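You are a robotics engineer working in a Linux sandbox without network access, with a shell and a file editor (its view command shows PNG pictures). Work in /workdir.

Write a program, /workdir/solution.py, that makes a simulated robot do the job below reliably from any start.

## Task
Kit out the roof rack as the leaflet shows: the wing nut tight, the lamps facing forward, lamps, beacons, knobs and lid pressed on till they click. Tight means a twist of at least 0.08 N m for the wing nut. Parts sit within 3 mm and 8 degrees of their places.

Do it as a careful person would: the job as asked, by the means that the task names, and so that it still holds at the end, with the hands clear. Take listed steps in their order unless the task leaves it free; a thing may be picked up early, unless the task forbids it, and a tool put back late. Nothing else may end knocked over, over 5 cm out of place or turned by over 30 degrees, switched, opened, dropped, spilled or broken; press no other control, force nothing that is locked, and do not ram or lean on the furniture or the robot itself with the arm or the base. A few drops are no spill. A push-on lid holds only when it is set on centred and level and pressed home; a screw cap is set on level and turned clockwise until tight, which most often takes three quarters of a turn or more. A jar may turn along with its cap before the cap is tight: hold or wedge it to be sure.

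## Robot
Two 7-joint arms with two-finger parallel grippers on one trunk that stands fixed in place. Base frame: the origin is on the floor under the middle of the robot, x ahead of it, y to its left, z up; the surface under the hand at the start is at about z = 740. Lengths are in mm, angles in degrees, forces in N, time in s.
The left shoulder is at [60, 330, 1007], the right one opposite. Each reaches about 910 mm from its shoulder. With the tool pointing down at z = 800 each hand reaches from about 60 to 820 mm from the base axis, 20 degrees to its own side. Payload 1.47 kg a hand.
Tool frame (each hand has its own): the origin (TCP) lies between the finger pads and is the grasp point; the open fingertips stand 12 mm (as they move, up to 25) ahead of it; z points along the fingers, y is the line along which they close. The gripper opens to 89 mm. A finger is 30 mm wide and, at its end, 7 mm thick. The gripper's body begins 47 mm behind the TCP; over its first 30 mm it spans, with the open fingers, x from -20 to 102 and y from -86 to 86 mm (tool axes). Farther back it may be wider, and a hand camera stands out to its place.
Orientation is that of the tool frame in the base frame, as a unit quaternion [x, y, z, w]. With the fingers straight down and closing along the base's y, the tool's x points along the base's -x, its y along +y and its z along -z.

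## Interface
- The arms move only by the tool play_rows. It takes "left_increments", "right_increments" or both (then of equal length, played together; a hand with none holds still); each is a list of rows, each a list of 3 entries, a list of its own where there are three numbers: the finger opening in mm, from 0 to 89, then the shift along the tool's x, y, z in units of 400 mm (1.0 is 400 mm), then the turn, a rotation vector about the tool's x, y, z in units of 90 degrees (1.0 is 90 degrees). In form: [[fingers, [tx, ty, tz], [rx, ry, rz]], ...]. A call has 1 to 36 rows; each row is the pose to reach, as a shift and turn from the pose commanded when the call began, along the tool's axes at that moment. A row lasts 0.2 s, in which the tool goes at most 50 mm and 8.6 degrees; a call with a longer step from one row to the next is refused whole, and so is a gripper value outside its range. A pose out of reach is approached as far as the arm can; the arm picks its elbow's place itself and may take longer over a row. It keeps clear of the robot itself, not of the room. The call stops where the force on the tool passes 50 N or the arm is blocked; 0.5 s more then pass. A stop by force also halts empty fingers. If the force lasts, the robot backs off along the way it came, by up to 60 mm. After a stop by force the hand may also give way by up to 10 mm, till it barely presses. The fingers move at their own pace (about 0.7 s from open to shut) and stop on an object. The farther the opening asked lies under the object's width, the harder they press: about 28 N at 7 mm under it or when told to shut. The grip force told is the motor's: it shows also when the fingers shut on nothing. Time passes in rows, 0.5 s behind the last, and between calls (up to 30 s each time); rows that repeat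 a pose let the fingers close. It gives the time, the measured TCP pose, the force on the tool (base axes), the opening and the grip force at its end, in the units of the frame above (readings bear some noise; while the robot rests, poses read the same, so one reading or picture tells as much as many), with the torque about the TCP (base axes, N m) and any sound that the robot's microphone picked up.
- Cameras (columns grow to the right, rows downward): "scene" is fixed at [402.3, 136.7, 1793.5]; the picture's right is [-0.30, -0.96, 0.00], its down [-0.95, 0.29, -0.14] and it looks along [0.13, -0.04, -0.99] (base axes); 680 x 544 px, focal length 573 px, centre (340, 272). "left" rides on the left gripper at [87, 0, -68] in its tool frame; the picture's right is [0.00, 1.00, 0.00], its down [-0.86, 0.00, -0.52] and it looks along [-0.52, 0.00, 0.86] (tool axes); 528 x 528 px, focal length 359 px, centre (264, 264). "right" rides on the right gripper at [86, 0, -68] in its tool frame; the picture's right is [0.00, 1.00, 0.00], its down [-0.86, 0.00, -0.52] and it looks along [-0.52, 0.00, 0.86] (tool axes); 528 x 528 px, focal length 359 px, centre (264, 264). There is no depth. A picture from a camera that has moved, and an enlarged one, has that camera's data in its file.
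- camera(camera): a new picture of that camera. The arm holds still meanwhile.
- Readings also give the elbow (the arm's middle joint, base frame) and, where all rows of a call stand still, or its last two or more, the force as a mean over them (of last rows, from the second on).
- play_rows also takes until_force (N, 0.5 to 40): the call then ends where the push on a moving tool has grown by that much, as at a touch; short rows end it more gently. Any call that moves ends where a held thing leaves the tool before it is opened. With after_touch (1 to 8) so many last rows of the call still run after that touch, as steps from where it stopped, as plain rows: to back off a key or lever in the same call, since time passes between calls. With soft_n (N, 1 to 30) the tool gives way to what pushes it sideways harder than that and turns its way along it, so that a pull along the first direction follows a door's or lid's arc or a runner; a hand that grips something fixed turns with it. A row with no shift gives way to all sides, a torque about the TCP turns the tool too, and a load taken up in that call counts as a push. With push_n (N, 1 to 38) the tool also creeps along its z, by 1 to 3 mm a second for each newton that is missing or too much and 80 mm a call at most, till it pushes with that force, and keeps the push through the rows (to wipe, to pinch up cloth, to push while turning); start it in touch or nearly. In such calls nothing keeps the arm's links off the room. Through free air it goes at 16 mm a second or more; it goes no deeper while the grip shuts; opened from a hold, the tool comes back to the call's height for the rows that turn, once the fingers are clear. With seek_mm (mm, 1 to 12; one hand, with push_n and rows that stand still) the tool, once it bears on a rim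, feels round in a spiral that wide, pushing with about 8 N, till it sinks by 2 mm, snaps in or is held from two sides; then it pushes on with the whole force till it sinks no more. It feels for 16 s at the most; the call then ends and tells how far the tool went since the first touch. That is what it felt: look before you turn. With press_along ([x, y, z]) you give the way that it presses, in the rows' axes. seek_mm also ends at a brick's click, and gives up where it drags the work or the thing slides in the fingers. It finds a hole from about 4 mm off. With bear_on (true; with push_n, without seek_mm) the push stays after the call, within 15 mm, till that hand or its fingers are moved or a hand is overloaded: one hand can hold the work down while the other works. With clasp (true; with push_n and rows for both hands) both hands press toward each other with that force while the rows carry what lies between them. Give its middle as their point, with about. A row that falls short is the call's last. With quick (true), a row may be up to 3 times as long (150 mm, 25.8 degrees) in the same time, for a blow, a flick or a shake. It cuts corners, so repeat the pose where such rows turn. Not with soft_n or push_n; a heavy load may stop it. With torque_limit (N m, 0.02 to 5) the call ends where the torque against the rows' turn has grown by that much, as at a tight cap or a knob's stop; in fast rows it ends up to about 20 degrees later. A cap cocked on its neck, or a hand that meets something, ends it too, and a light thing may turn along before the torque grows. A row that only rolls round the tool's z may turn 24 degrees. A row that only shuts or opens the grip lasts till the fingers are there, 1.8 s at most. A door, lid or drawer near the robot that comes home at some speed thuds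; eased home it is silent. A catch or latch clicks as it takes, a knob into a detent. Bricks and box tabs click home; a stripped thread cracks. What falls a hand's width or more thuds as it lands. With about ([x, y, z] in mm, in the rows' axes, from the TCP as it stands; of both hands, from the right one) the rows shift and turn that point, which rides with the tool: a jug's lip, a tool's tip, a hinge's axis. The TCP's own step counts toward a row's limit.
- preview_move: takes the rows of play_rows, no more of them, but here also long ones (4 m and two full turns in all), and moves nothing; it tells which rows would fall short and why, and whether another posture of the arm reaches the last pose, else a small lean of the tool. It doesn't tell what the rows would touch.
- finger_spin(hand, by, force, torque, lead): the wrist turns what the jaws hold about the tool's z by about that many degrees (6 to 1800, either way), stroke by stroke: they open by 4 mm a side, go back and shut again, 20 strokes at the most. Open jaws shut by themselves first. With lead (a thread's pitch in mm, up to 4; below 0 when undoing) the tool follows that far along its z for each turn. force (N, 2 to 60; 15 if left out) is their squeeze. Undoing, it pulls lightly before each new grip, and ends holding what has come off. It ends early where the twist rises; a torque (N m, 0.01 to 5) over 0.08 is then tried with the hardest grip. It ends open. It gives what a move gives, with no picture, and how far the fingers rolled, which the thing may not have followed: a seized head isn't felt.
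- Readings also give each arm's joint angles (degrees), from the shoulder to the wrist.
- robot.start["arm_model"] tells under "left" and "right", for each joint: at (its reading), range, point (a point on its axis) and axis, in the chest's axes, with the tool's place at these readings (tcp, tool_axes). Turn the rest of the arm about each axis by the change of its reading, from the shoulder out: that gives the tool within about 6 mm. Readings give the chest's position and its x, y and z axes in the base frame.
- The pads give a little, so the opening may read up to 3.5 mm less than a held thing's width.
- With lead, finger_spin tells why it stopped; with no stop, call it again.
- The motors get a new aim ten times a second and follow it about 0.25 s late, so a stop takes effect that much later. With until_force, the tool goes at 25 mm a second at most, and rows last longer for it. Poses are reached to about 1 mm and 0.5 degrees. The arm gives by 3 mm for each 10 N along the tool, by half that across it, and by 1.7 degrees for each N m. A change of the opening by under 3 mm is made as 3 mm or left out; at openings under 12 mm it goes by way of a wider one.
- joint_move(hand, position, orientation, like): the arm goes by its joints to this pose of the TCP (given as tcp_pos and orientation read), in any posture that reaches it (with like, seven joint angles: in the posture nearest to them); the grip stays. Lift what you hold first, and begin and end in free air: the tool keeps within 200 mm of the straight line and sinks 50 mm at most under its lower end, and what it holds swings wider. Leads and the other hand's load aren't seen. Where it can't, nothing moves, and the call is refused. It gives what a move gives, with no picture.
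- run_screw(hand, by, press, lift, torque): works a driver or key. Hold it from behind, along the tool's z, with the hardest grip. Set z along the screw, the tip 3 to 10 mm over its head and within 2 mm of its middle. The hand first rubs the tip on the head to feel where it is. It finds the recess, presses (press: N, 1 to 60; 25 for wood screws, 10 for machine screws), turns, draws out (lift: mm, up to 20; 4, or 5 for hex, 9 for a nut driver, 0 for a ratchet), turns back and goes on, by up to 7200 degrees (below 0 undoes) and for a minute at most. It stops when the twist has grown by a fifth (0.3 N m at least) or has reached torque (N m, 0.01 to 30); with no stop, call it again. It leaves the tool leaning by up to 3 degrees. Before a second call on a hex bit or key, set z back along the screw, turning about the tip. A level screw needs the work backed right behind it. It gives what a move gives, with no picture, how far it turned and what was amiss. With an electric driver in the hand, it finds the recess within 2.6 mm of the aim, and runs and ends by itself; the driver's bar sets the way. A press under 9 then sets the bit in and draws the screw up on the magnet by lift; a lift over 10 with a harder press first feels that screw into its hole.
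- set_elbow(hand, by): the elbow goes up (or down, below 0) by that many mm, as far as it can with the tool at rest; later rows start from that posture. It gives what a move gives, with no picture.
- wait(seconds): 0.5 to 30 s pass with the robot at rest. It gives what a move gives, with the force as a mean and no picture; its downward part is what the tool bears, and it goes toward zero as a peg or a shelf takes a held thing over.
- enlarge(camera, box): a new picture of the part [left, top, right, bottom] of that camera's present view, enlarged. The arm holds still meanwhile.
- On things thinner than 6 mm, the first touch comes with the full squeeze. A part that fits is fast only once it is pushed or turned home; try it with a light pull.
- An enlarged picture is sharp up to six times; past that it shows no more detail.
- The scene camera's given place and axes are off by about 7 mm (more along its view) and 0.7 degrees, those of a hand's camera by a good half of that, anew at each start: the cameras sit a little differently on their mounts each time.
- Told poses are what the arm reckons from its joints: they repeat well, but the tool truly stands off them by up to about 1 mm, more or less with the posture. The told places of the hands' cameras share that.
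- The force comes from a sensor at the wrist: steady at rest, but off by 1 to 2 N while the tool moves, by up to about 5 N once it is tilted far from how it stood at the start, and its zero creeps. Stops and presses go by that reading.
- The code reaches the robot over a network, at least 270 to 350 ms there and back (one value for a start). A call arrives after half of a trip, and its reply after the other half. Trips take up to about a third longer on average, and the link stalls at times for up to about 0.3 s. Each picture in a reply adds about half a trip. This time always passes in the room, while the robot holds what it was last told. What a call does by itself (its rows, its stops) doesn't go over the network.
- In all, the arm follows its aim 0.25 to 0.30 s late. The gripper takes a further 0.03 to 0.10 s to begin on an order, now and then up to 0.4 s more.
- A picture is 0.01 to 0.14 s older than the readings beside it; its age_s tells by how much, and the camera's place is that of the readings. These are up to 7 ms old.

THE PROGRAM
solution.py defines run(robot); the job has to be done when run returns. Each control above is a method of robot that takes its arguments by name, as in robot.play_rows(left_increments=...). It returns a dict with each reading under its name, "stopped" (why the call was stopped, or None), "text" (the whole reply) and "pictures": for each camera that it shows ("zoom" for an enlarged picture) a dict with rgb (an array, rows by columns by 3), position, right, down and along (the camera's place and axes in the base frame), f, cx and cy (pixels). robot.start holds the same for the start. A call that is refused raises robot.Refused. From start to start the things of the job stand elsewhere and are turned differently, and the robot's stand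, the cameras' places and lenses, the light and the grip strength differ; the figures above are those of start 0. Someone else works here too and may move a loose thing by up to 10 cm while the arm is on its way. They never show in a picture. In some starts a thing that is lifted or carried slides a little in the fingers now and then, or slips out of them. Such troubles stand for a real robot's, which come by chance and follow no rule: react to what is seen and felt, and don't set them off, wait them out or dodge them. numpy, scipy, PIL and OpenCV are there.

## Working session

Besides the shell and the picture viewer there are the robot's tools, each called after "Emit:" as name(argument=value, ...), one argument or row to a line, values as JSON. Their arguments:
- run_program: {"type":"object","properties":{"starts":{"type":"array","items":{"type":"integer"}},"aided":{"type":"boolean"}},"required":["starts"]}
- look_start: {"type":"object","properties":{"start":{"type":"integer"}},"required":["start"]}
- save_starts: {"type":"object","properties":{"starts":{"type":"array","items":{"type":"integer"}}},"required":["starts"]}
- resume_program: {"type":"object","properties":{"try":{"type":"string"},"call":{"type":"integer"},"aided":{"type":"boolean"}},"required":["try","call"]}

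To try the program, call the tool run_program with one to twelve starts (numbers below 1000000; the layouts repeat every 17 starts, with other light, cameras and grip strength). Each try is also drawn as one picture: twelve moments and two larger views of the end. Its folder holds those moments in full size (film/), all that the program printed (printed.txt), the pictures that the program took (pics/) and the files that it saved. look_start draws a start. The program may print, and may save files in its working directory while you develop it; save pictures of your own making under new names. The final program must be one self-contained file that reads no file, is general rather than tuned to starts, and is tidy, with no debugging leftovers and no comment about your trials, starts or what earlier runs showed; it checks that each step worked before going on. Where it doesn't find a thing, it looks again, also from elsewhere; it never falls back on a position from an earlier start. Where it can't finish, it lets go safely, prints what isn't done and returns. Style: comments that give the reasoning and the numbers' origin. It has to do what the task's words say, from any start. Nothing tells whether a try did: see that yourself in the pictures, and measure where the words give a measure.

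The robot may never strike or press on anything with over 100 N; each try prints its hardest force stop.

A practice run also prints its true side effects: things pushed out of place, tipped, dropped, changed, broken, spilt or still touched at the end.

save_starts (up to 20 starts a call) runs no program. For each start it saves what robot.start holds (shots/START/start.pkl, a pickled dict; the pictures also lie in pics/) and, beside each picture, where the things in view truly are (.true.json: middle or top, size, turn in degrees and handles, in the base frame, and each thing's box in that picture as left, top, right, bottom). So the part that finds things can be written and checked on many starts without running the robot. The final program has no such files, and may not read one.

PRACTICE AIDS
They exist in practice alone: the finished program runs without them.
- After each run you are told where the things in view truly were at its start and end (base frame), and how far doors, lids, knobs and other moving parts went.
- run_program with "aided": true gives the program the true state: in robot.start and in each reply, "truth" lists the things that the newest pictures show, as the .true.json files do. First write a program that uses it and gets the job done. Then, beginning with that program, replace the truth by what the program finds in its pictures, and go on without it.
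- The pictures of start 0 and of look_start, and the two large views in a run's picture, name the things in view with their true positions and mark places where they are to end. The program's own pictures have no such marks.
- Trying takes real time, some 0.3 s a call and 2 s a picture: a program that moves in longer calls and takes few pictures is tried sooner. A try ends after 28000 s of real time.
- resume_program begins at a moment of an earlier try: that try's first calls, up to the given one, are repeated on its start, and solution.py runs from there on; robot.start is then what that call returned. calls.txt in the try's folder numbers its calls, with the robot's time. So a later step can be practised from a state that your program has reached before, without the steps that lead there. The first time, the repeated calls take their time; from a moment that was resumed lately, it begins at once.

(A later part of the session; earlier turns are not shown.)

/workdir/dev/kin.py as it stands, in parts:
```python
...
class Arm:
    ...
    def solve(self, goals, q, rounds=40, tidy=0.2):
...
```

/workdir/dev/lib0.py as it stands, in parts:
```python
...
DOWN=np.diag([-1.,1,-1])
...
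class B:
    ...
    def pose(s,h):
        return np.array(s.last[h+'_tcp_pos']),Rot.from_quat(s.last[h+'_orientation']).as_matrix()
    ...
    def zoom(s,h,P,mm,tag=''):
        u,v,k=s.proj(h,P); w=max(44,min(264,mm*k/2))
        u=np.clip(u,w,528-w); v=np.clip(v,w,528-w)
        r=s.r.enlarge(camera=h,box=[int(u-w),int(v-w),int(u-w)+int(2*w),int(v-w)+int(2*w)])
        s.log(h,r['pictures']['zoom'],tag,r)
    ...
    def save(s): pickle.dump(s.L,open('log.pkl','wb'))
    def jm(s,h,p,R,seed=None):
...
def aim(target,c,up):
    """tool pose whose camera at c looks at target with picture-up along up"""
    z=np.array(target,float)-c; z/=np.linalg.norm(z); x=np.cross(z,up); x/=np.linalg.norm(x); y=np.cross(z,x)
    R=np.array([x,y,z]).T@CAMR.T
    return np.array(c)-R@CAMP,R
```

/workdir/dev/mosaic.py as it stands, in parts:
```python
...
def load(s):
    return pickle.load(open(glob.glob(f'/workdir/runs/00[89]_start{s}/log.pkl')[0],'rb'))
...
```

```bash
cd /workdir && cat dev/kin.py dev/lib0.py dev/fitdev.py dev/rackfit.py dev/he.py dev/mont.py dev/mosaic.py; cat dev/rack.json
```

```text
import numpy as np
from scipy.spatial.transform import Rotation

def turn(axis, degrees):
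    axis = np.asarray(axis, float)
    return Rotation.from_rotvec(axis / np.linalg.norm(axis) * degrees, degrees=True).as_matrix()
def pose(R=np.eye(3), p=(0, 0, 0)):
    T = np.eye(4); T[:3, :3] = R; T[:3, 3] = p
    return T
X, Y, Z = np.eye(3)
def skew(v):
    return np.array([[0, -v[2], v[1]], [v[2], 0, -v[0]], [-v[1], v[0], 0]])

class Arm:
    def __init__(self, model, chest):
        self.at = np.radians(model['at'])
        self.low, self.high = np.radians(model['range']).T
        self.axis = np.array([a / np.linalg.norm(a) for a in np.array(model['axis'])])
        self.point = np.array(model['point']) + chest
        self.tool = pose(Rotation.from_matrix(np.array(model['tool_axes']).T).as_matrix(), np.array(model['tcp']) + chest)
        self.cross = np.array([skew(a) for a in self.axis])
    def forward(self, q):
        n = len(q)
        R, p = np.tile(np.eye(3), (n, 1, 1)), np.zeros((n, 3))
        points, axes = np.empty((n, 7, 3)), np.empty((n, 7, 3))
        sin, cos = np.sin(q - self.at), np.cos(q - self.at)
        for j, K in enumerate(self.cross):
            points[:, j] = R @ self.point[j] + p
            axes[:, j] = R @ self.axis[j]
            R = R @ (np.eye(3) + sin[:, j, None, None] * K + (1 - cos[:, j, None, None]) * (K @ K))
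            p = points[:, j] - R @ self.point[j]
        T = np.tile(np.eye(4), (n, 1, 1))
        T[:, :3, :3] = R @ self.tool[:3, :3]
        T[:, :3, 3] = R @ self.tool[:3, 3] + p
        return T, points, axes
    def solve(self, goals, q, rounds=40, tidy=0.2):
        q = np.array(np.broadcast_to(q, (len(goals), 7)))
        for k in range(rounds + 1):
            T, points, axes = self.forward(q)
            miss = np.hstack([(goals[:, :3, 3] - T[:, :3, 3]) / 300,
                              Rotation.from_matrix(goals[:, :3, :3] @ T[:, :3, :3].transpose(0, 2, 1)).as_rotvec()])
            if k == rounds: break
            J = np.concatenate([np.cross(axes, T[:, None, :3, 3] - points) / 300, axes], 2).transpose(0, 2, 1)
            drift = np.zeros_like(q)
            if k < rounds - 5:
                drift[:, 2] = -tidy * q[:, 2]
            Jt = J.transpose(0, 2, 1)
            step = drift + (Jt @ np.linalg.solve(J @ Jt + 1e-3 * np.eye(6), miss[..., None] - J @ drift[..., None]))[..., 0]
            q += step / np.maximum(1, np.abs(step).max(1, keepdims=True) / 0.4)
            q[:, 6] = (q[:, 6] + np.pi) % (2 * np.pi) - np.pi
            q[:, :6] = np.clip(q[:, :6], self.low[:6], self.high[:6])
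        good = (np.linalg.norm(miss[:, :3], axis=1) < 1 / 300) & (np.linalg.norm(miss[:, 3:], axis=1) < 0.01)
        return q, good
import numpy as np, time, pickle, os
from scipy.spatial.transform import Rotation as Rot
DOWN=np.diag([-1.,1,-1])
def rz(a): return Rot.from_euler('z',a,degrees=True).as_matrix()
def ry(a): return Rot.from_euler('y',a,degrees=True).as_matrix()
def rx(a): return Rot.from_euler('x',a,degrees=True).as_matrix()
class B:
    def __init__(s,robot):
        s.r=robot; s.last=robot.start; s.g={'left':89,'right':89}
    def pose(s,h):
        return np.array(s.last[h+'_tcp_pos']),Rot.from_quat(s.last[h+'_orientation']).as_matrix()
    def move(s,h,p,R,g=None,step=40,**kw):
        if g is not None: s.g[h]=g
        p0,R0=s.pose(h)
        d=R0.T@(np.array(p,float)-p0); w=Rot.from_matrix(R0.T@R).as_rotvec(degrees=True)
        n=int(max(1,np.ceil(np.linalg.norm(d)/step),np.ceil(np.linalg.norm(w)/8)))
        rows=[[s.g[h],list(d*k/n/400),list(w*k/n/90)] for k in range(1,n+1)]
        t=time.time()
        s.last=s.r.play_rows(**{h+'_increments':rows},**kw)
        p1,R1=s.pose(h)
        print('move',h,np.round(p,1),'err',np.round(p1-p,2),np.round(Rot.from_matrix(R1@R.T).as_rotvec(degrees=True),2),s.last['stopped'],list(s.last.get('pictures',{})),'t',s.last['t'],'F',s.last[h+'_contact_force'],round(time.time()-t,2))
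        return s.last
    def proj(s,h,P):
        p,R=s.pose(h)
        Rc=R@np.array([[0,-.8558,-.5174],[1,0,0],[0,-.5174,.8558]])
        c=p+R@np.array([86.5,0,-68])
        q=Rc.T@(np.array(P,float)-c)
        f=s.r.start['pictures'][h]['f']
        return 264+f*q[0]/q[2],264+f*q[1]/q[2],f/q[2]
    def zoom(s,h,P,mm,tag=''):
        u,v,k=s.proj(h,P); w=max(44,min(264,mm*k/2))
        u=np.clip(u,w,528-w); v=np.clip(v,w,528-w)
        r=s.r.enlarge(camera=h,box=[int(u-w),int(v-w),int(u-w)+int(2*w),int(v-w)+int(2*w)])
        s.log(h,r['pictures']['zoom'],tag,r)
    def cam(s,h,tag='',hand=None):
        r=s.r.camera(camera=h); s.log(h,r['pictures'][h],tag,r)
    def log(s,h,pic,tag,r):
        if not hasattr(s,'L'): s.L=[]
        s.L.append(dict(h=h,pic=pic,tag=tag,truth=r.get('truth'),read={k:v for k,v in s.last.items() if k not in('pictures','text','truth')}))
    def save(s): pickle.dump(s.L,open('log.pkl','wb'))
    def jm(s,h,p,R,seed=None):
        import kin
        a=kin.Arm(s.r.start['arm_model'][h],np.array(s.r.start['chest position']))
        q,ok=a.solve(kin.pose(R,p)[None],a.at if seed is None else np.radians(seed))
        t=time.time(); t0=s.last['t']
        try:
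            s.last=s.r.joint_move(hand=h,position=list(map(float,p)),orientation=list(Rot.from_matrix(R).as_quat()),like=list(np.degrees(q[0])))
        except s.r.Refused as e:
            print('refused',h,p,ok,np.degrees(q[0]).round(),e); return False
        p1,R1=s.pose(h)
        print('jm',h,ok,np.degrees(q[0]).round(),np.round(s.last[h+'_joint angles']),'err',np.round(p1-p,2),s.last['stopped'],'dt',round(s.last['t']-t0,1),round(time.time()-t,2))
        return True
    def grip(s,h,g):
        s.g[h]=g
        s.last=s.r.play_rows(**{h+'_increments':[[g,[0,0,0],[0,0,0]]]})
        print('grip',g,s.last[h+'_finger_gap'],s.last[h+'_gripper_force'],s.last['t'])
CAMR=np.array([[0,-.8558,-.5174],[1,0,0],[0,-.5174,.8558]]); CAMP=np.array([86.5,0,-68])
def aim(target,c,up):
    """tool pose whose camera at c looks at target with picture-up along up"""
    z=np.array(target,float)-c; z/=np.linalg.norm(z); x=np.cross(z,up); x/=np.linalg.norm(x); y=np.cross(z,x)
    R=np.array([x,y,z]).T@CAMR.T
    return np.array(c)-R@CAMP,R
import sys; sys.path[:0]=['/workdir/src','/workdir/dev']
from a_geometry import *
import pickle
def told(pic):
    R=Rotation.from_matrix(np.array([pic['right'],pic['down'],pic['along']]).T).as_matrix()
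    return pose(R,pic['position'])
def tool(read,h): return pose(Rotation.from_quat(read[h+'_orientation']).as_matrix(),read[h+'_tcp_pos'])
def project(pic,P):
    return np.stack([pic['cx']+pic['f']*P[:,0]/P[:,2],pic['cy']+pic['f']*P[:,1]/P[:,2]],1)
def edges(img,uv,normal,reach,K=3):
    n=int(np.ceil(reach))+2
    step=max(0.5,n/24); s=np.arange(-np.ceil(n/step),np.ceil(n/step)+1)*step
    tang=normal[:,::-1]*[1,-1]
    prof=0
    for t in (-1.5,-.5,.5,1.5):
        g=(uv[:,None]+s[None,:,None]*normal[:,None]+t*max(1,step)*tang[:,None]-0.5).astype('f4')
        prof=prof+cv2.remap(img,g[...,0],g[...,1],cv2.INTER_LINEAR,borderMode=cv2.BORDER_REPLICATE)/4
    d=np.linalg.norm(ndimage.gaussian_filter1d(prof,1.3,axis=1,order=1,mode='nearest'),axis=2)
    lum=ndimage.uniform_filter1d(prof.mean(2),9,axis=1,mode='nearest')
    a,b,c=d[:,:-2],d[:,1:-1],d[:,2:]
    score=np.where((b>a)&(b>=c),b/(lum[:,1:-1]+20),0)
    at=s[1:-1]+step*0.5*(a-c)/np.minimum(a-2*b+c,-1e-6)
    o=np.argsort(-score,1)[:,:K]
    return np.take_along_axis(at,o,1),np.take_along_axis(score,o,1)
def measure(shape,pic,T,reach_mm,occl=None):
    """T: shape -> camera"""
    eye=inverse(T)[:3,3]
    idx,rim=shape.showing(eye)
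    P=moved(T,shape.points[idx]); uv=project(pic,P)
    t=project(pic,moved(T,shape.points[idx]+0.1*shape.along[idx]))-uv
    H,W=pic['rgb'].shape[:2]
    k=pic['f']/np.median(P[:,2]) if len(P) else 1
    ok=(uv.min(1)>3)&(uv[:,0]<W-3)&(uv[:,1]<H-3)&(P[:,2]>10)&(np.linalg.norm(t,axis=1)>0.03*k)
    if occl is not None: ok&=~occl(P)
    idx,uv,nrm=idx[ok],uv[ok],unit(t[ok])[:,::-1]*[1,-1]
    if len(idx)==0: return None
    if 'img' not in pic: pic['img']=cv2.GaussianBlur(pic['rgb'].astype('f4'),(0,0),0.6)
    at,score=edges(pic['img'],uv,nrm,reach_mm*k)
    return dict(idx=idx,uv=uv,nrm=nrm,at=at,score=score,k=k,w=shape.weight[idx])
def choose(m,off,sig_mm):
    """off: present offset of each sample along its normal (px)"""
    r=(m['at']-off[:,None]); s=max(sig_mm*m['k'],0.7)
    w=np.minimum(m['score'],0.05)/0.05*(m['score']>0.008)*np.exp(-0.5*(r/s)**2)
    j=w.argmax(1); i=np.arange(len(j))
    return m['at'][i,j],w[i,j]*m['w']
def overlay(shape,pic,T,zoom=1,gamma=0.6,box=None):
    im=(255*(pic['rgb'][...,::-1]/255.)**gamma).astype('u1')
    im=cv2.resize(im,None,fx=zoom,fy=zoom,interpolation=cv2.INTER_CUBIC)
    idx,rim=shape.showing(inverse(T)[:3,3])
    uv=project(pic,moved(T,shape.points[idx]))*zoom-0.5
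    for (u,v),r in zip(uv,rim):
        if abs(u)<5000 and abs(v)<5000: cv2.circle(im,(int(u*16),int(v*16)),12,(0,255,0) if r else (255,0,255),-1,cv2.LINE_AA,4)
    return im
def finger_occ(gap,mount):
    tip=-29.9+np.sqrt(55**2-(gap/2-9)**2)
    sh=Shape([box((-18,18),(s*(gap/2-1),s*(gap/2+14)),(-70,tip+1.5)) for s in(1,-1)],spacing=50)
    return lambda P: sh.hides(moved(mount,P),mount[:3,3],0)
from fitdev import *
import json,os
np.set_printoptions(precision=2,suppress=True,linewidth=170)
P0=dict(su=60,sv=27,sr=2.8,sh=40,lu1=19,lu2=91,lv=-52.5,bl=12,bw=24,bh=7,pr=2.4,ph=27,
 bu=121,bv=69,br=7,bph=13,bpr=2,bpt=19,cu=-31,cv=44,cl=38,cw=56,ct=3,chh=6,gu=-31,gv=-16.5,gr=14.5,gh=8,ev=-58,er=8,eh=8,rt=3,
 ju=-86,jv=50,jl=18,jw=36,jt=3,jh=5,f0=-135,f1=-121,fw=82,fh=15,fp=-128,fv=40,fpr=2,fpt=21,ru=135,rv=84,rh=13,rr=2)
def frame(u,v,l,w,t,h):
    return [box((u-l/2-t,u+l/2+t),(v+s*w/2,v+s*(w/2+t)),(0,h)) for s in(1,-1)]+[box((u+s*l/2,u+s*(l/2+t)),(v-w/2,v+w/2),(0,h)) for s in(1,-1)]
def pin(u,v,r,z0,z1,c=0.7): return lathe([(r,z0),(r,z1-c),(r-c,z1)],(u,v),16)
def build(p):
    globals().update(p)
    pc=[pin(su,sv,sr,0,sh)]; ol=[]
    for u in(lu1,lu2): pc+=[box((u-bl/2,u+bl/2),(lv-bw/2,lv+bw/2),(0,bh)),pin(u,lv,pr,bh,ph)]
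    for s in(1,-1): pc+=[lathe([(br,0),(br,bph)],(bu,s*bv)),pin(bu,s*bv,bpr,bph,bpt)]
    pc+=frame(cu,cv,cl,cw,ct,chh)
    for v,r,h in((gv,gr,gh),(ev,er,eh)):
        pc+=[lathe([(r+rt,0),(r+rt,h)],(gu,v))]; ol+=[(circle(r,h,(gu,v)),Z)]
    for k in(-1,0,1): pc+=frame(ju,k*jv,jl,jw,jt,jh)
    pc+=[box((f0,f1),(-fw,fw),(0,fh))]+[pin(fp,k*fv,fpr,fh,fpt) for k in(-1.5,-.5,.5,1.5)]
    c=circle(rr,0,n=16)
    for s in(1,-1): pc+=[np.vstack([np.c_[np.full(16,u),s*rv+c[:,0],rh+c[:,1]] for u in(-120,124)])]
    pc+=[np.vstack([np.c_[ru+c[:,0],np.full(16,v),rh+c[:,1]] for v in(-72,72)])]
    return pc,ol
def nodes(b): return np.vstack(b[0]+[l for l,_ in b[1]])
def fit_dims(build,p,views,free,sched,poses,spacing=1.5,prior=3.0,show=True):
    """views: dict(pic,occ,g (pose group), C (group->camera)); poses: list of shape->group"""
    for reach,sig,dims in sched:
        b=build(p); S=Shape(*b,spacing=spacing); n0=nodes(b)
        names=free if dims else []
        D=[]
        for k in names:
            d=(nodes(build({**p,k:p[k]+0.05}))-n0)/0.05
            D.append(d[S.ends[:,0]]*(1-S.share[:,None])+d[S.ends[:,1]]*S.share[:,None])
        D=np.array(D).reshape(len(names),len(S.points),3)
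        ms=[measure(S,v['pic'],v['C']@poses[v['g']],reach,v.get('occ')) for v in views]
        N=len(names)+6*len(poses); x=np.zeros(N); Js=[]
        for v,m in zip(views,ms):
            if m is None: Js.append(None); continue
            T=v['C']@poses[v['g']]; P=S.points[m['idx']]; J=np.zeros((len(P),N))
            f=lambda Q: ((project(v['pic'],moved(T,Q))-m['uv'])*m['nrm']).sum(1)
            for i in range(len(names)): J[:,i]=f(P+0.05*D[i][m['idx']])/0.05
            for i in range(6): J[:,len(names)+6*v['g']+i]=f(moved(nudge(np.eye(6)[i]*0.02),P))/0.02
            Js.append(J)
        for s in np.geomspace(reach/1.5,sig,6):
            A=np.eye(N)*1e-3; A[:len(names),:len(names)]+=np.eye(len(names))*prior; B=np.zeros(N); st=[]
            for J,m in zip(Js,ms):
                if m is None: st.append(0); continue
                at,w=choose(m,J@x,s); st.append(w.sum()/m['w'].sum()); w=w/max(m['k'],1)
                A+=J.T@(J*w[:,None]); B+=J.T@(w*at)
            x=np.linalg.solve(A,B)
        p={**p,**{k:round(float(p[k]+x[i]),3) for i,k in enumerate(names)}}
        poses=[T@nudge(x[len(names)+6*g:][:6]) for g,T in enumerate(poses)]
        if show: print(reach,sig,'support',np.mean(st).round(3),np.min(st).round(3))
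    return p,poses,S
NOM=pose(np.array([[0,-.8558,-.5174],[1,0,0],[0,-.5174,.8558]]),(86.5,0,-68))
if __name__=='__main__':
    views=[];poses=[];info=[]
    for run in('007_start0','007_start17'):
        L=pickle.load(open(f'/workdir/runs/{run}/log.pkl','rb'))
        for l in L:
            if l['tag'].startswith('own'): continue
            if l['tag']!='z': poses.append(shift(615,70,768)); info.append((run,l['h'],l['tag'],told(l['pic']),tool(l['read'],l['h']),l['read'][l['h']+'_joint angles']))
            views.append(dict(pic=l['pic'],g=len(poses)-1,C=inverse(told(l['pic'])),occ=finger_occ(84,NOM)))
    p=json.load(open('rack.json')) if os.path.exists('rack.json') else P0
    if os.path.exists('rackposes.pkl'):
        poses=pickle.load(open('rackposes.pkl','rb'))[0]; sched=[(1,.4,1),(1,.3,1),(.8,.25,1),(.8,.25,1),(.6,.2,1)]
    else: sched=[(8,2,0),(6,1.5,0),(4,1,0),(3,1,1),(3,.8,1),(2,.6,1),(2,.5,1),(1.5,.4,1)]
    p,poses,S=fit_dims(build,p,views,[k for k in p if k not in('ju','jv')],sched,poses)
    print({k:round(v,2) for k,v in p.items()})
    json.dump(p,open('rack.json','w')); pickle.dump((poses,info),open('rackposes.pkl','wb'))
    ims=[overlay(S,views[i]['pic'],views[i]['C']@poses[views[i]['g']],1.4) for i in(1,3,8,21)]
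    cv2.imwrite('/workdir/view/a.png',np.vstack([np.hstack(ims[:2]),np.hstack(ims[2:])]))
from rackfit import *
from scipy.optimize import least_squares
poses,info=pickle.load(open('rackposes.pkl','rb'))
NOM[:3,:3]=Rotation.from_matrix(NOM[:3,:3]).as_matrix()
for run in('007_start0','007_start17'):
  for h in('left','right'):
    I=[i for i,x in enumerate(info) if x[0]==run and x[1]==h]
    for src in ('cam','tool'):
        def res(x):
            K=shift(615,70,768)@nudge(x[:6]); M=NOM@nudge(x[6:]); out=[]
            for i in I:
                RC=inverse(info[i][3])@poses[i]  # rack in camera
                T=info[i][3]@inverse(NOM) if src=='cam' else info[i][4]
                Tm=K@inverse(RC)@inverse(M)
                out.append(np.r_[Tm[:3,3]-T[:3,3],rotation_vector(Tm@inverse(T))*3])
            return np.array(out)
        r=least_squares(lambda x:res(x).ravel(),np.zeros(12),loss='soft_l1',f_scale=.5)
        print(run,h,src,'rack',r.x[:6],'mount',r.x[6:],'rms',np.sqrt(np.median(res(r.x)**2,0))/[1,1,1,3,3,3])
        if run=='007_start0' and src=='cam':
            for i,e in zip(I,res(r.x)): print('   ',info[i][2],e/[1,1,1,3,3,3],(inverse(info[i][4])@info[i][3])[:3,3]-NOM[:3,3])
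import pickle,sys,cv2,numpy as np
def mont(ims,labels,cols,size,out):
    t=[]
    for im,l in zip(ims,labels):
        im=cv2.resize(np.ascontiguousarray(im),(size,size),interpolation=cv2.INTER_AREA)
        cv2.putText(im,l,(4,14),0,0.45,(0,255,0),1); t.append(im)
    while len(t)%cols: t.append(np.zeros_like(t[0]))
    cv2.imwrite(out,np.vstack([np.hstack(t[i:i+cols]) for i in range(0,len(t),cols)]))
if __name__=='__main__':
    L=pickle.load(open(sys.argv[1],'rb'))
    idx=eval('list('+sys.argv[2]+')'); g=float(sys.argv[5]) if len(sys.argv)>5 else 0.7
    mont([(255*(L[i]['pic']['rgb'][::-1,::-1,::-1]/255.)**g).astype('u1') for i in idx],[f"{i} {L[i]['tag']}" for i in idx],int(sys.argv[3]),int(sys.argv[4]),'view/a.png')
from fitdev import *
import glob
def load(s):
    return pickle.load(open(glob.glob(f'/workdir/runs/00[89]_start{s}/log.pkl')[0],'rb'))
def truth(L):
    T={}
    for l in L:
        for t in l['truth'] or []:
            if not any(n==t['name'] and np.linalg.norm(np.subtract(c,t['centre']))<4 for n,c in T): T[t['name'],tuple(t['centre'])]=t
    return list(T.values())
def mosaic(L,o,z=745,k=1):
    U,V=np.meshgrid(np.arange(380,-380,-1/k),np.arange(380,-260,-1/k))
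    P=np.stack([V+o[0],U+o[1],np.full(U.shape,z)],-1).reshape(-1,3)
    best=np.full(U.shape,1e9); out=np.zeros(U.shape+(3,),'u1')
    for l in L:
        if not l['tag'].startswith('top'): continue
        uv=project(l['pic'],moved(inverse(told(l['pic'])),P)).reshape(U.shape+(2,)).astype('f4')
        im=cv2.remap(l['pic']['rgb'],uv[...,0]-.5,uv[...,1]-.5,cv2.INTER_LINEAR)
        d=np.hypot(uv[...,0]-264,uv[...,1]-220)+1000*((uv[...,1]>315)&(abs(uv[...,0]-264)<40+(uv[...,1]-315)*.8+20))+1e5*((uv.min(2)<0)|(uv.max(2)>527))
        m=d<best; out[m]=im[m]; best[m]=d[m]
    return out[...,::-1]
if __name__=='__main__':
    ims=[]
    for s in range(102,119):
        L=load(s); T=truth(L)
        lad=max([t for t in T if t['name']=='sand ladder'],key=lambda t:t['centre'][1])['centre']
        o=(lad[0]+65,lad[1]-275)
        print(s%17,o,len(T),[(t['centre'],t['size']) for t in T if t['name']=='roof rack'],[(t['centre'][2],t['tilt']) for t in T if 'lamp' in t['name']],{t['name'] for t in T if not any(k in t['name'] for k in('model','wheel','ladder','lid','nut','beacon','lamp','rack'))} or '')
        im=mosaic(L,o,k=0.5).copy(); cv2.putText(im,str(s%17),(5,20),0,.6,(0,255,0),2); ims.append(im)
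    ims=ims[1:]
    cv2.imwrite('/workdir/view/a.png',np.vstack([np.hstack(ims[i:i+4]) for i in range(0,16,4)]))
{"su": 58.073, "sv": 26.971, "sr": 2.87, "sh": 40.946, "lu1": 17.02, "lu2": 89.091, "lv": -52.035, "bl": 11.776, "bw": 23.786, "bh": 7.017, "pr": 2.443, "ph": 27.099, "bu": 118.107, "bv": 68.033, "br": 6.779, "bph": 13.028, "bpr": 2.246, "bpt": 19.294, "cu": -31.974, "cv": 42.02, "cl": 37.082, "cw": 55.187, "ct": 2.896, "chh": 6.265, "gu": -31.968, "gv": -18.056, "gr": 15.17, "gh": 8.743, "ev": -58.059, "er": 8.474, "eh": 8.957, "rt": 2.402, "ju": -86, "jv": 50, "jl": 18.147, "jw": 36.242, "jt": 2.888, "jh": 7.072, "f0": -134.802, "f1": -121.257, "fw": 81.643, "fh": 12.761, "fp": -128.104, "fv": 38.016, "fpr": 2.45, "fpt": 19.925, "ru": 129.216, "rv": 82.017, "rh": 11.23, "rr": 2.197}
```

View /workdir/start0/pics/000_scene.png

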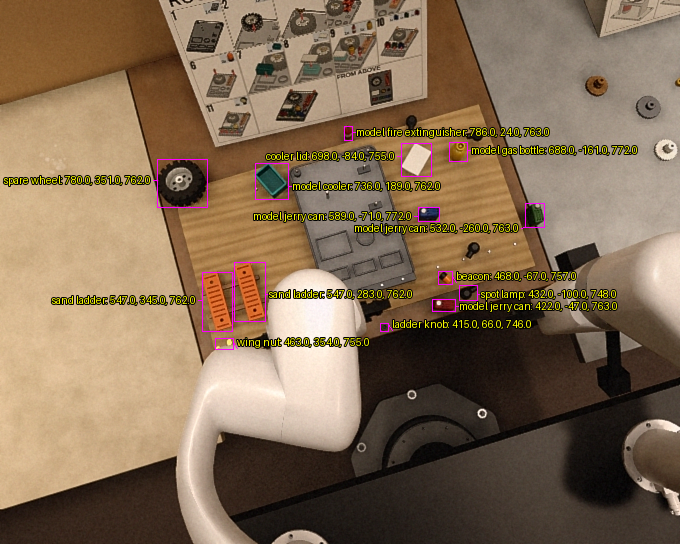

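```bash
cd /workdir && export OMP_NUM_THREADS=1 OPENBLAS_NUM_THREADS=1 && python3 -c "
import pickle
L=pickle.load(open('runs/004_start0/log.pkl','rb'))
print([(i,l['tag']) for i,l in enumerate(L)])
" && cd dev && python3 mosaic.py && cp ../view/a.png ../view/all.png
```

```text
[(0, 'nut 0 2'), (1, 'nut 0 50'), (2, 'nut 90 2'), (3, 'nut 90 50'), (4, 'beacon 0 2'), (5, 'beacon 0 50'), (6, 'beacon 90 2'), (7, 'beacon 90 50'), (8, 'knob 0 2'), (9, 'knob 0 50'), (10, 'knobup 0 2'), (11, 'knobup 0 50'), (12, 'ladder 0 2'), (13, 'ladder 0 50'), (14, 'wheel 180 2'), (15, 'wheel 180 50'), (16, 'cooler 180 2'), (17, 'cooler 180 50'), (18, 'lamp 0 2'), (19, 'lamp 0 50'), (20, 'lamp 90 2'), (21, 'lamp 90 50'), (22, 'can 0 2'), (23, 'can 0 50'), (24, 'can 90 2'), (25, 'can 90 50'), (26, 'bottle 90 2'), (27, 'bottle 90 50'), (28, 'lid 90 2'), (29, 'lid 90 50')]
0 (612.0, 70.0) 18 [] [(748.0, 90), (757.0, 90), (757.0, 90)] 
1 (562.0, -30.0) 16 [] [(757.0, 90)] 
2 (562.0, -30.0) 16 [] [(757.0, 90)] 
3 (562.0, -30.0) 18 [] [(748.0, 90), (757.0, 90), (757.0, 90)] 
4 (662.0, -30.0) 16 [] [(748.0, 80)] 
5 (612.0, 20.0) 17 [] [(750.0, 77), (757.0, 90)] 
6 (562.0, -80.0) 18 [] [(757.0, 90), (757.0, 90), (748.0, 90)] 
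7 (562.0, -130.0) 16 [] [(748.0, 90)] 
8 (612.0, 20.0) 16 [] [(757.0, 90)] 
9 (562.0, -30.0) 16 [] [(757.0, 90)] 
10 (562.0, -30.0) 16 [] [(748.0, 90)] 
11 (562.0, 70.0) 18 [] [(757.0, 90), (755.0, 128), (757.0, 90)] 
12 (612.0, 20.0) 16 [] [(752.0, 113)] 
13 (612.0, -30.0) 17 [] [(757.0, 90), (757.0, 90)] 
14 (612.0, 20.0) 16 [] [(757.0, 90)] 
15 (562.0, -30.0) 16 [] [(757.0, 90)] 
16 (562.0, 70.0) 18 [] [(757.0, 90), (757.0, 90), (757.0, 90)] 
```

View /workdir/view/all.png

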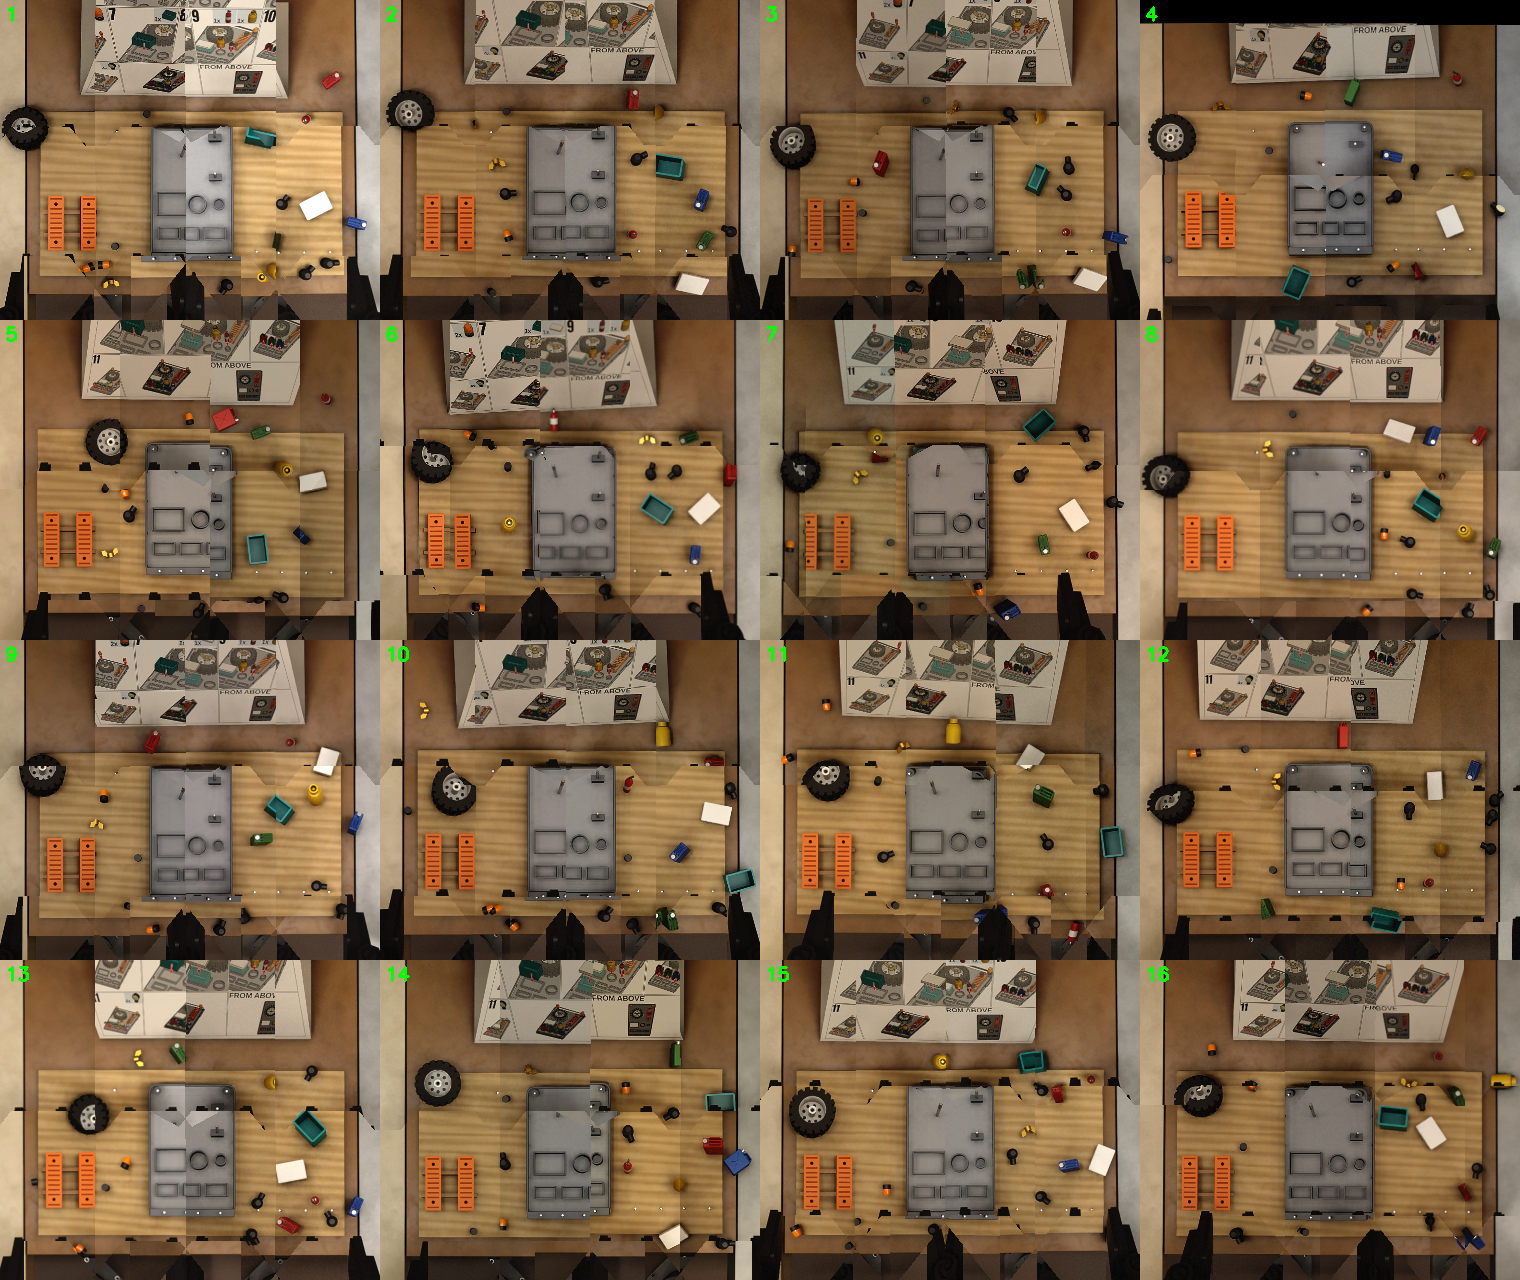

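```bash
cd /workdir && export OMP_NUM_THREADS=1 OPENBLAS_NUM_THREADS=1 && python3 dev/mont.py runs/004_start0/log.pkl "range(24)" 6 264 0.6
```

```text
(no output)
```

View /workdir/view/a.png

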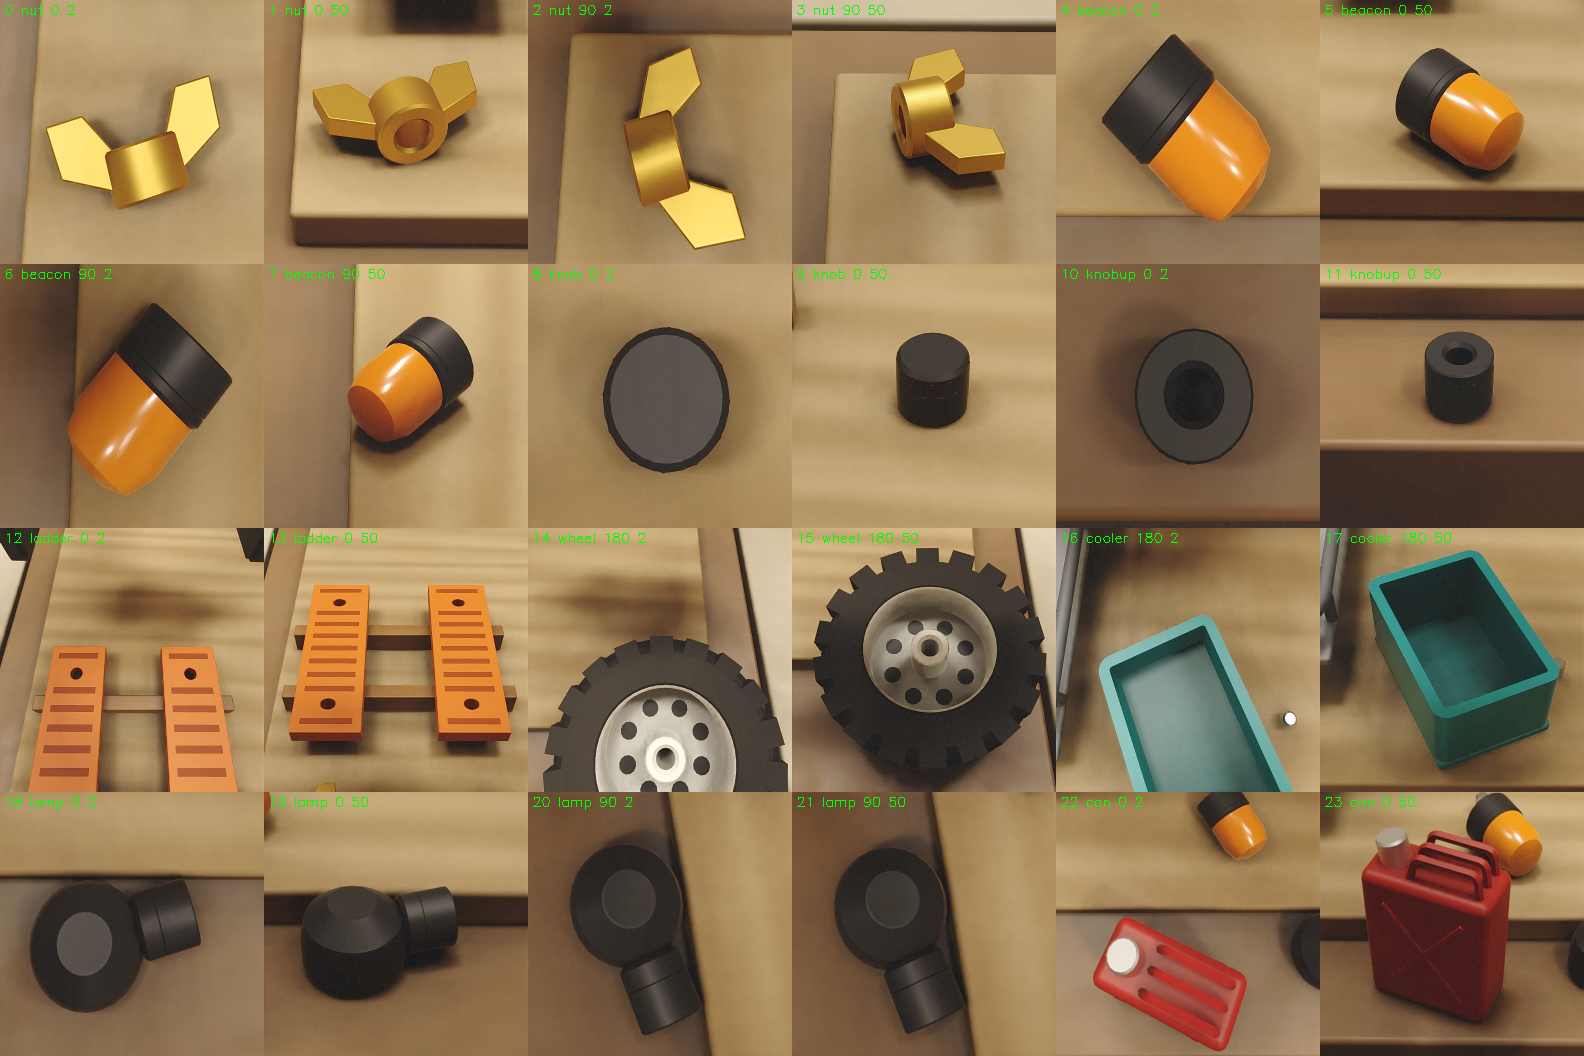

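```bash
cd /workdir && cat > solution.py <<'EOF'
import sys; sys.path.insert(0,'/workdir/dev')
from lib0 import *
import kin
def run(robot):
    sys.stdout=open('log.txt','w',buffering=1)
    b=B(robot)
    T=robot.start['truth']
    print([(t['name'],t['centre']) for t in T])
    b.jm('left',(300,420,1050),DOWN)
    a=kin.Arm(robot.start['arm_model']['right'],np.array(robot.start['chest position']))
    def views(h,name,c,mm,dirs,dist=215):
        a=kin.Arm(robot.start['arm_model'][h],np.array(robot.start['chest position']))
        c=np.array(c,float)
        for az,el in dirs:
            d=np.array([np.cos(np.radians(az))*np.cos(np.radians(el)),np.sin(np.radians(az))*np.cos(np.radians(el)),np.sin(np.radians(el))])
            up=-np.array([np.cos(np.radians(az)),np.sin(np.radians(az)),0])+np.array([0,0,.01])
            p,R=aim(c,c+dist*d,-up if False else up)
            # camera upside down: hand on the far side would point down; take whichever has the more vertical tool
            p2,R2=aim(c,c+dist*d,-up)
            if R2[2,2]<R[2,2]: p,R=p2,R2
            q,ok=a.solve(kin.pose(R,p)[None],a.at)
            if not ok[0] or p[2]<850 or p[0]>800: print('skip',name,az,el,ok,p); continue
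            if b.jm(h,p,R): b.zoom(h,c,mm,f'{name} {az} {el}')
    D=[(180,88),(180,45),(-90,45),(-135,50),(90,55),(-30,55)]
    views('right','bottle',(688,-161,772),66,D)
    views('right','lid',(698,-84,755),80,D)
    views('right','can',(589,-71,772),66,D)
    views('right','ext',(786,24,763),60,[(180,88),(180,60),(-110,45),(-140,55)])
    b.jm('right',(300,-420,1050),DOWN)
    views('left','ext',(786,24,763),60,[(110,45),(140,50),(90,60)])
    views('left','cooler',(736,189,762),85,[(180,88),(180,45),(90,45),(135,50),(-120,55)])
    views('left','wheel',(780,351,762),110,[(180,88),(180,45),(120,45),(-130,50)])
    views('left','ladder',(547,314,762),150,[(180,88),(180,45),(90,45),(-90,45),(0,50)])
    views('left','nut',(463,354,755),45,[(180,88),(180,45),(90,45),(-90,45),(0,50)])
    b.save()
EOF
```

```text
(no output)
```

Emit:
run_program(
  starts=[0],
  aided=true,
)

```text
start 0: the program ran to its end; ended at 170 s after 70 calls; force stops 0; side effects: none; picture: runs/011_start0/film.png
truly, at the start (base frame, mm): model jerry can middle [422.0, -47.0, 763.0], turned 66.0 degrees; model jerry can middle [532.0, -260.0, 763.0], turned -6.0 degrees; model jerry can middle [589.0, -71.0, 772.0], turned 72.0 degrees; model cooler middle [736.0, 189.0, 762.0], turned -156.0 degrees; model gas bottle middle [688.0, -161.0, 772.0], turned 32.0 degrees; model fire extinguisher middle [786.0, 24.0, 763.0], turned -174.0 degrees; spare wheel middle [780.0, 351.0, 762.0], turned -158.0 degrees; sand ladder middle [547.0, 345.0, 762.0], turned -90.0 degrees; sand ladder middle [547.0, 283.0, 762.0], turned -90.0 degrees; cooler lid middle [698.0, -84.0, 755.0], turned -47.0 degrees; wing nut middle [463.0, 354.0, 755.0], turned 106.0 degrees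; ladder knob middle [415.0, 66.0, 746.0], turned 115.0 degrees; ladder knob middle [499.0, 231.0, 755.0], turned 27.0 degrees; beacon middle [468.0, -67.0, 757.0], turned -149.0 degrees; beacon middle [453.0, 267.0, 757.0], turned -132.0 degrees; spot lamp middle [432.0, -100.0, 748.0], turned -164.0 degrees
truly, at the end (base frame, mm): model jerry can middle [422.0, -47.0, 763.0], turned 66.0 degrees; model jerry can middle [532.0, -260.0, 763.0], turned -6.0 degrees; model jerry can middle [589.0, -71.0, 772.0], turned 72.0 degrees; model cooler middle [736.0, 189.0, 762.0], turned -156.0 degrees; model gas bottle middle [688.0, -161.0, 772.0], turned 32.0 degrees; model fire extinguisher middle [786.0, 24.0, 763.0], turned -174.0 degrees; spare wheel middle [780.0, 351.0, 762.0], turned -158.0 degrees; sand ladder middle [547.0, 345.0, 762.0], turned -90.0 degrees; sand ladder middle [547.0, 283.0, 762.0], turned -90.0 degrees; cooler lid middle [698.0, -84.0, 755.0], turned -47.0 degrees; wing nut middle [463.0, 354.0, 755.0], turned 106.0 degrees; ladder knob middle [415.0, 66.0, 746.0], turned 115.0 degrees; ladder knob middle [499.0, 231.0, 755.0], turned 27.0 degrees; beacon middle [468.0, -67.0, 757.0], turned -149.0 degrees; beacon middle [453.0, 267.0, 757.0], turned -132.0 degrees; spot lamp middle [432.0, -100.0, 748.0], turned -164.0 degrees
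```

```bash
cd /workdir && export OMP_NUM_THREADS=1 OPENBLAS_NUM_THREADS=1 && grep -v '^jm' runs/011_start0/log.txt | tail -12; python3 -c "
import pickle
L=pickle.load(open('runs/011_start0/log.pkl','rb'));print(len(L))"; python3 dev/mont.py runs/011_start0/log.pkl "range(len(L))" 7 228 0.7
```

```text
[('model jerry can', [422.0, -47.0, 763.0]), ('model jerry can', [532.0, -260.0, 763.0]), ('model jerry can', [589.0, -71.0, 772.0]), ('model cooler', [736.0, 189.0, 762.0]), ('model gas bottle', [688.0, -161.0, 772.0]), ('model fire extinguisher', [786.0, 24.0, 763.0]), ('spare wheel', [780.0, 351.0, 762.0]), ('sand ladder', [547.0, 345.0, 762.0]), ('sand ladder', [547.0, 283.0, 762.0]), ('cooler lid', [698.0, -84.0, 755.0]), ('wing nut', [463.0, 354.0, 755.0]), ('ladder knob', [415.0, 66.0, 746.0]), ('ladder knob', [499.0, 231.0, 755.0]), ('beacon', [468.0, -67.0, 757.0]), ('beacon', [453.0, 267.0, 757.0]), ('spot lamp', [432.0, -100.0, 748.0])]
skip bottle 180 88 [False] [ 722.90933153 -161.          885.33786046]
skip lid 180 88 [False] [732.90933153 -84.         868.33786046]
skip can 180 88 [False] [623.90933153 -71.         885.33786046]
skip ext 180 88 [False] [820.90933153  24.         876.33786046]
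skip ext 180 60 [False] [763.61420777  24.         879.46032951]
skip ext -110 45 [False] [768.29527046 -24.64334463 869.69817064]
skip ext -140 55 [False] [761.14124954   3.14103166 877.06611244]
skip ext 90 60 [False] [786.          46.38579223 879.46032951]
skip cooler 180 88 [False] [770.90933153 189.         875.33786046]
skip wheel 180 88 [False] [814.90933153 351.         875.33786046]
34
```

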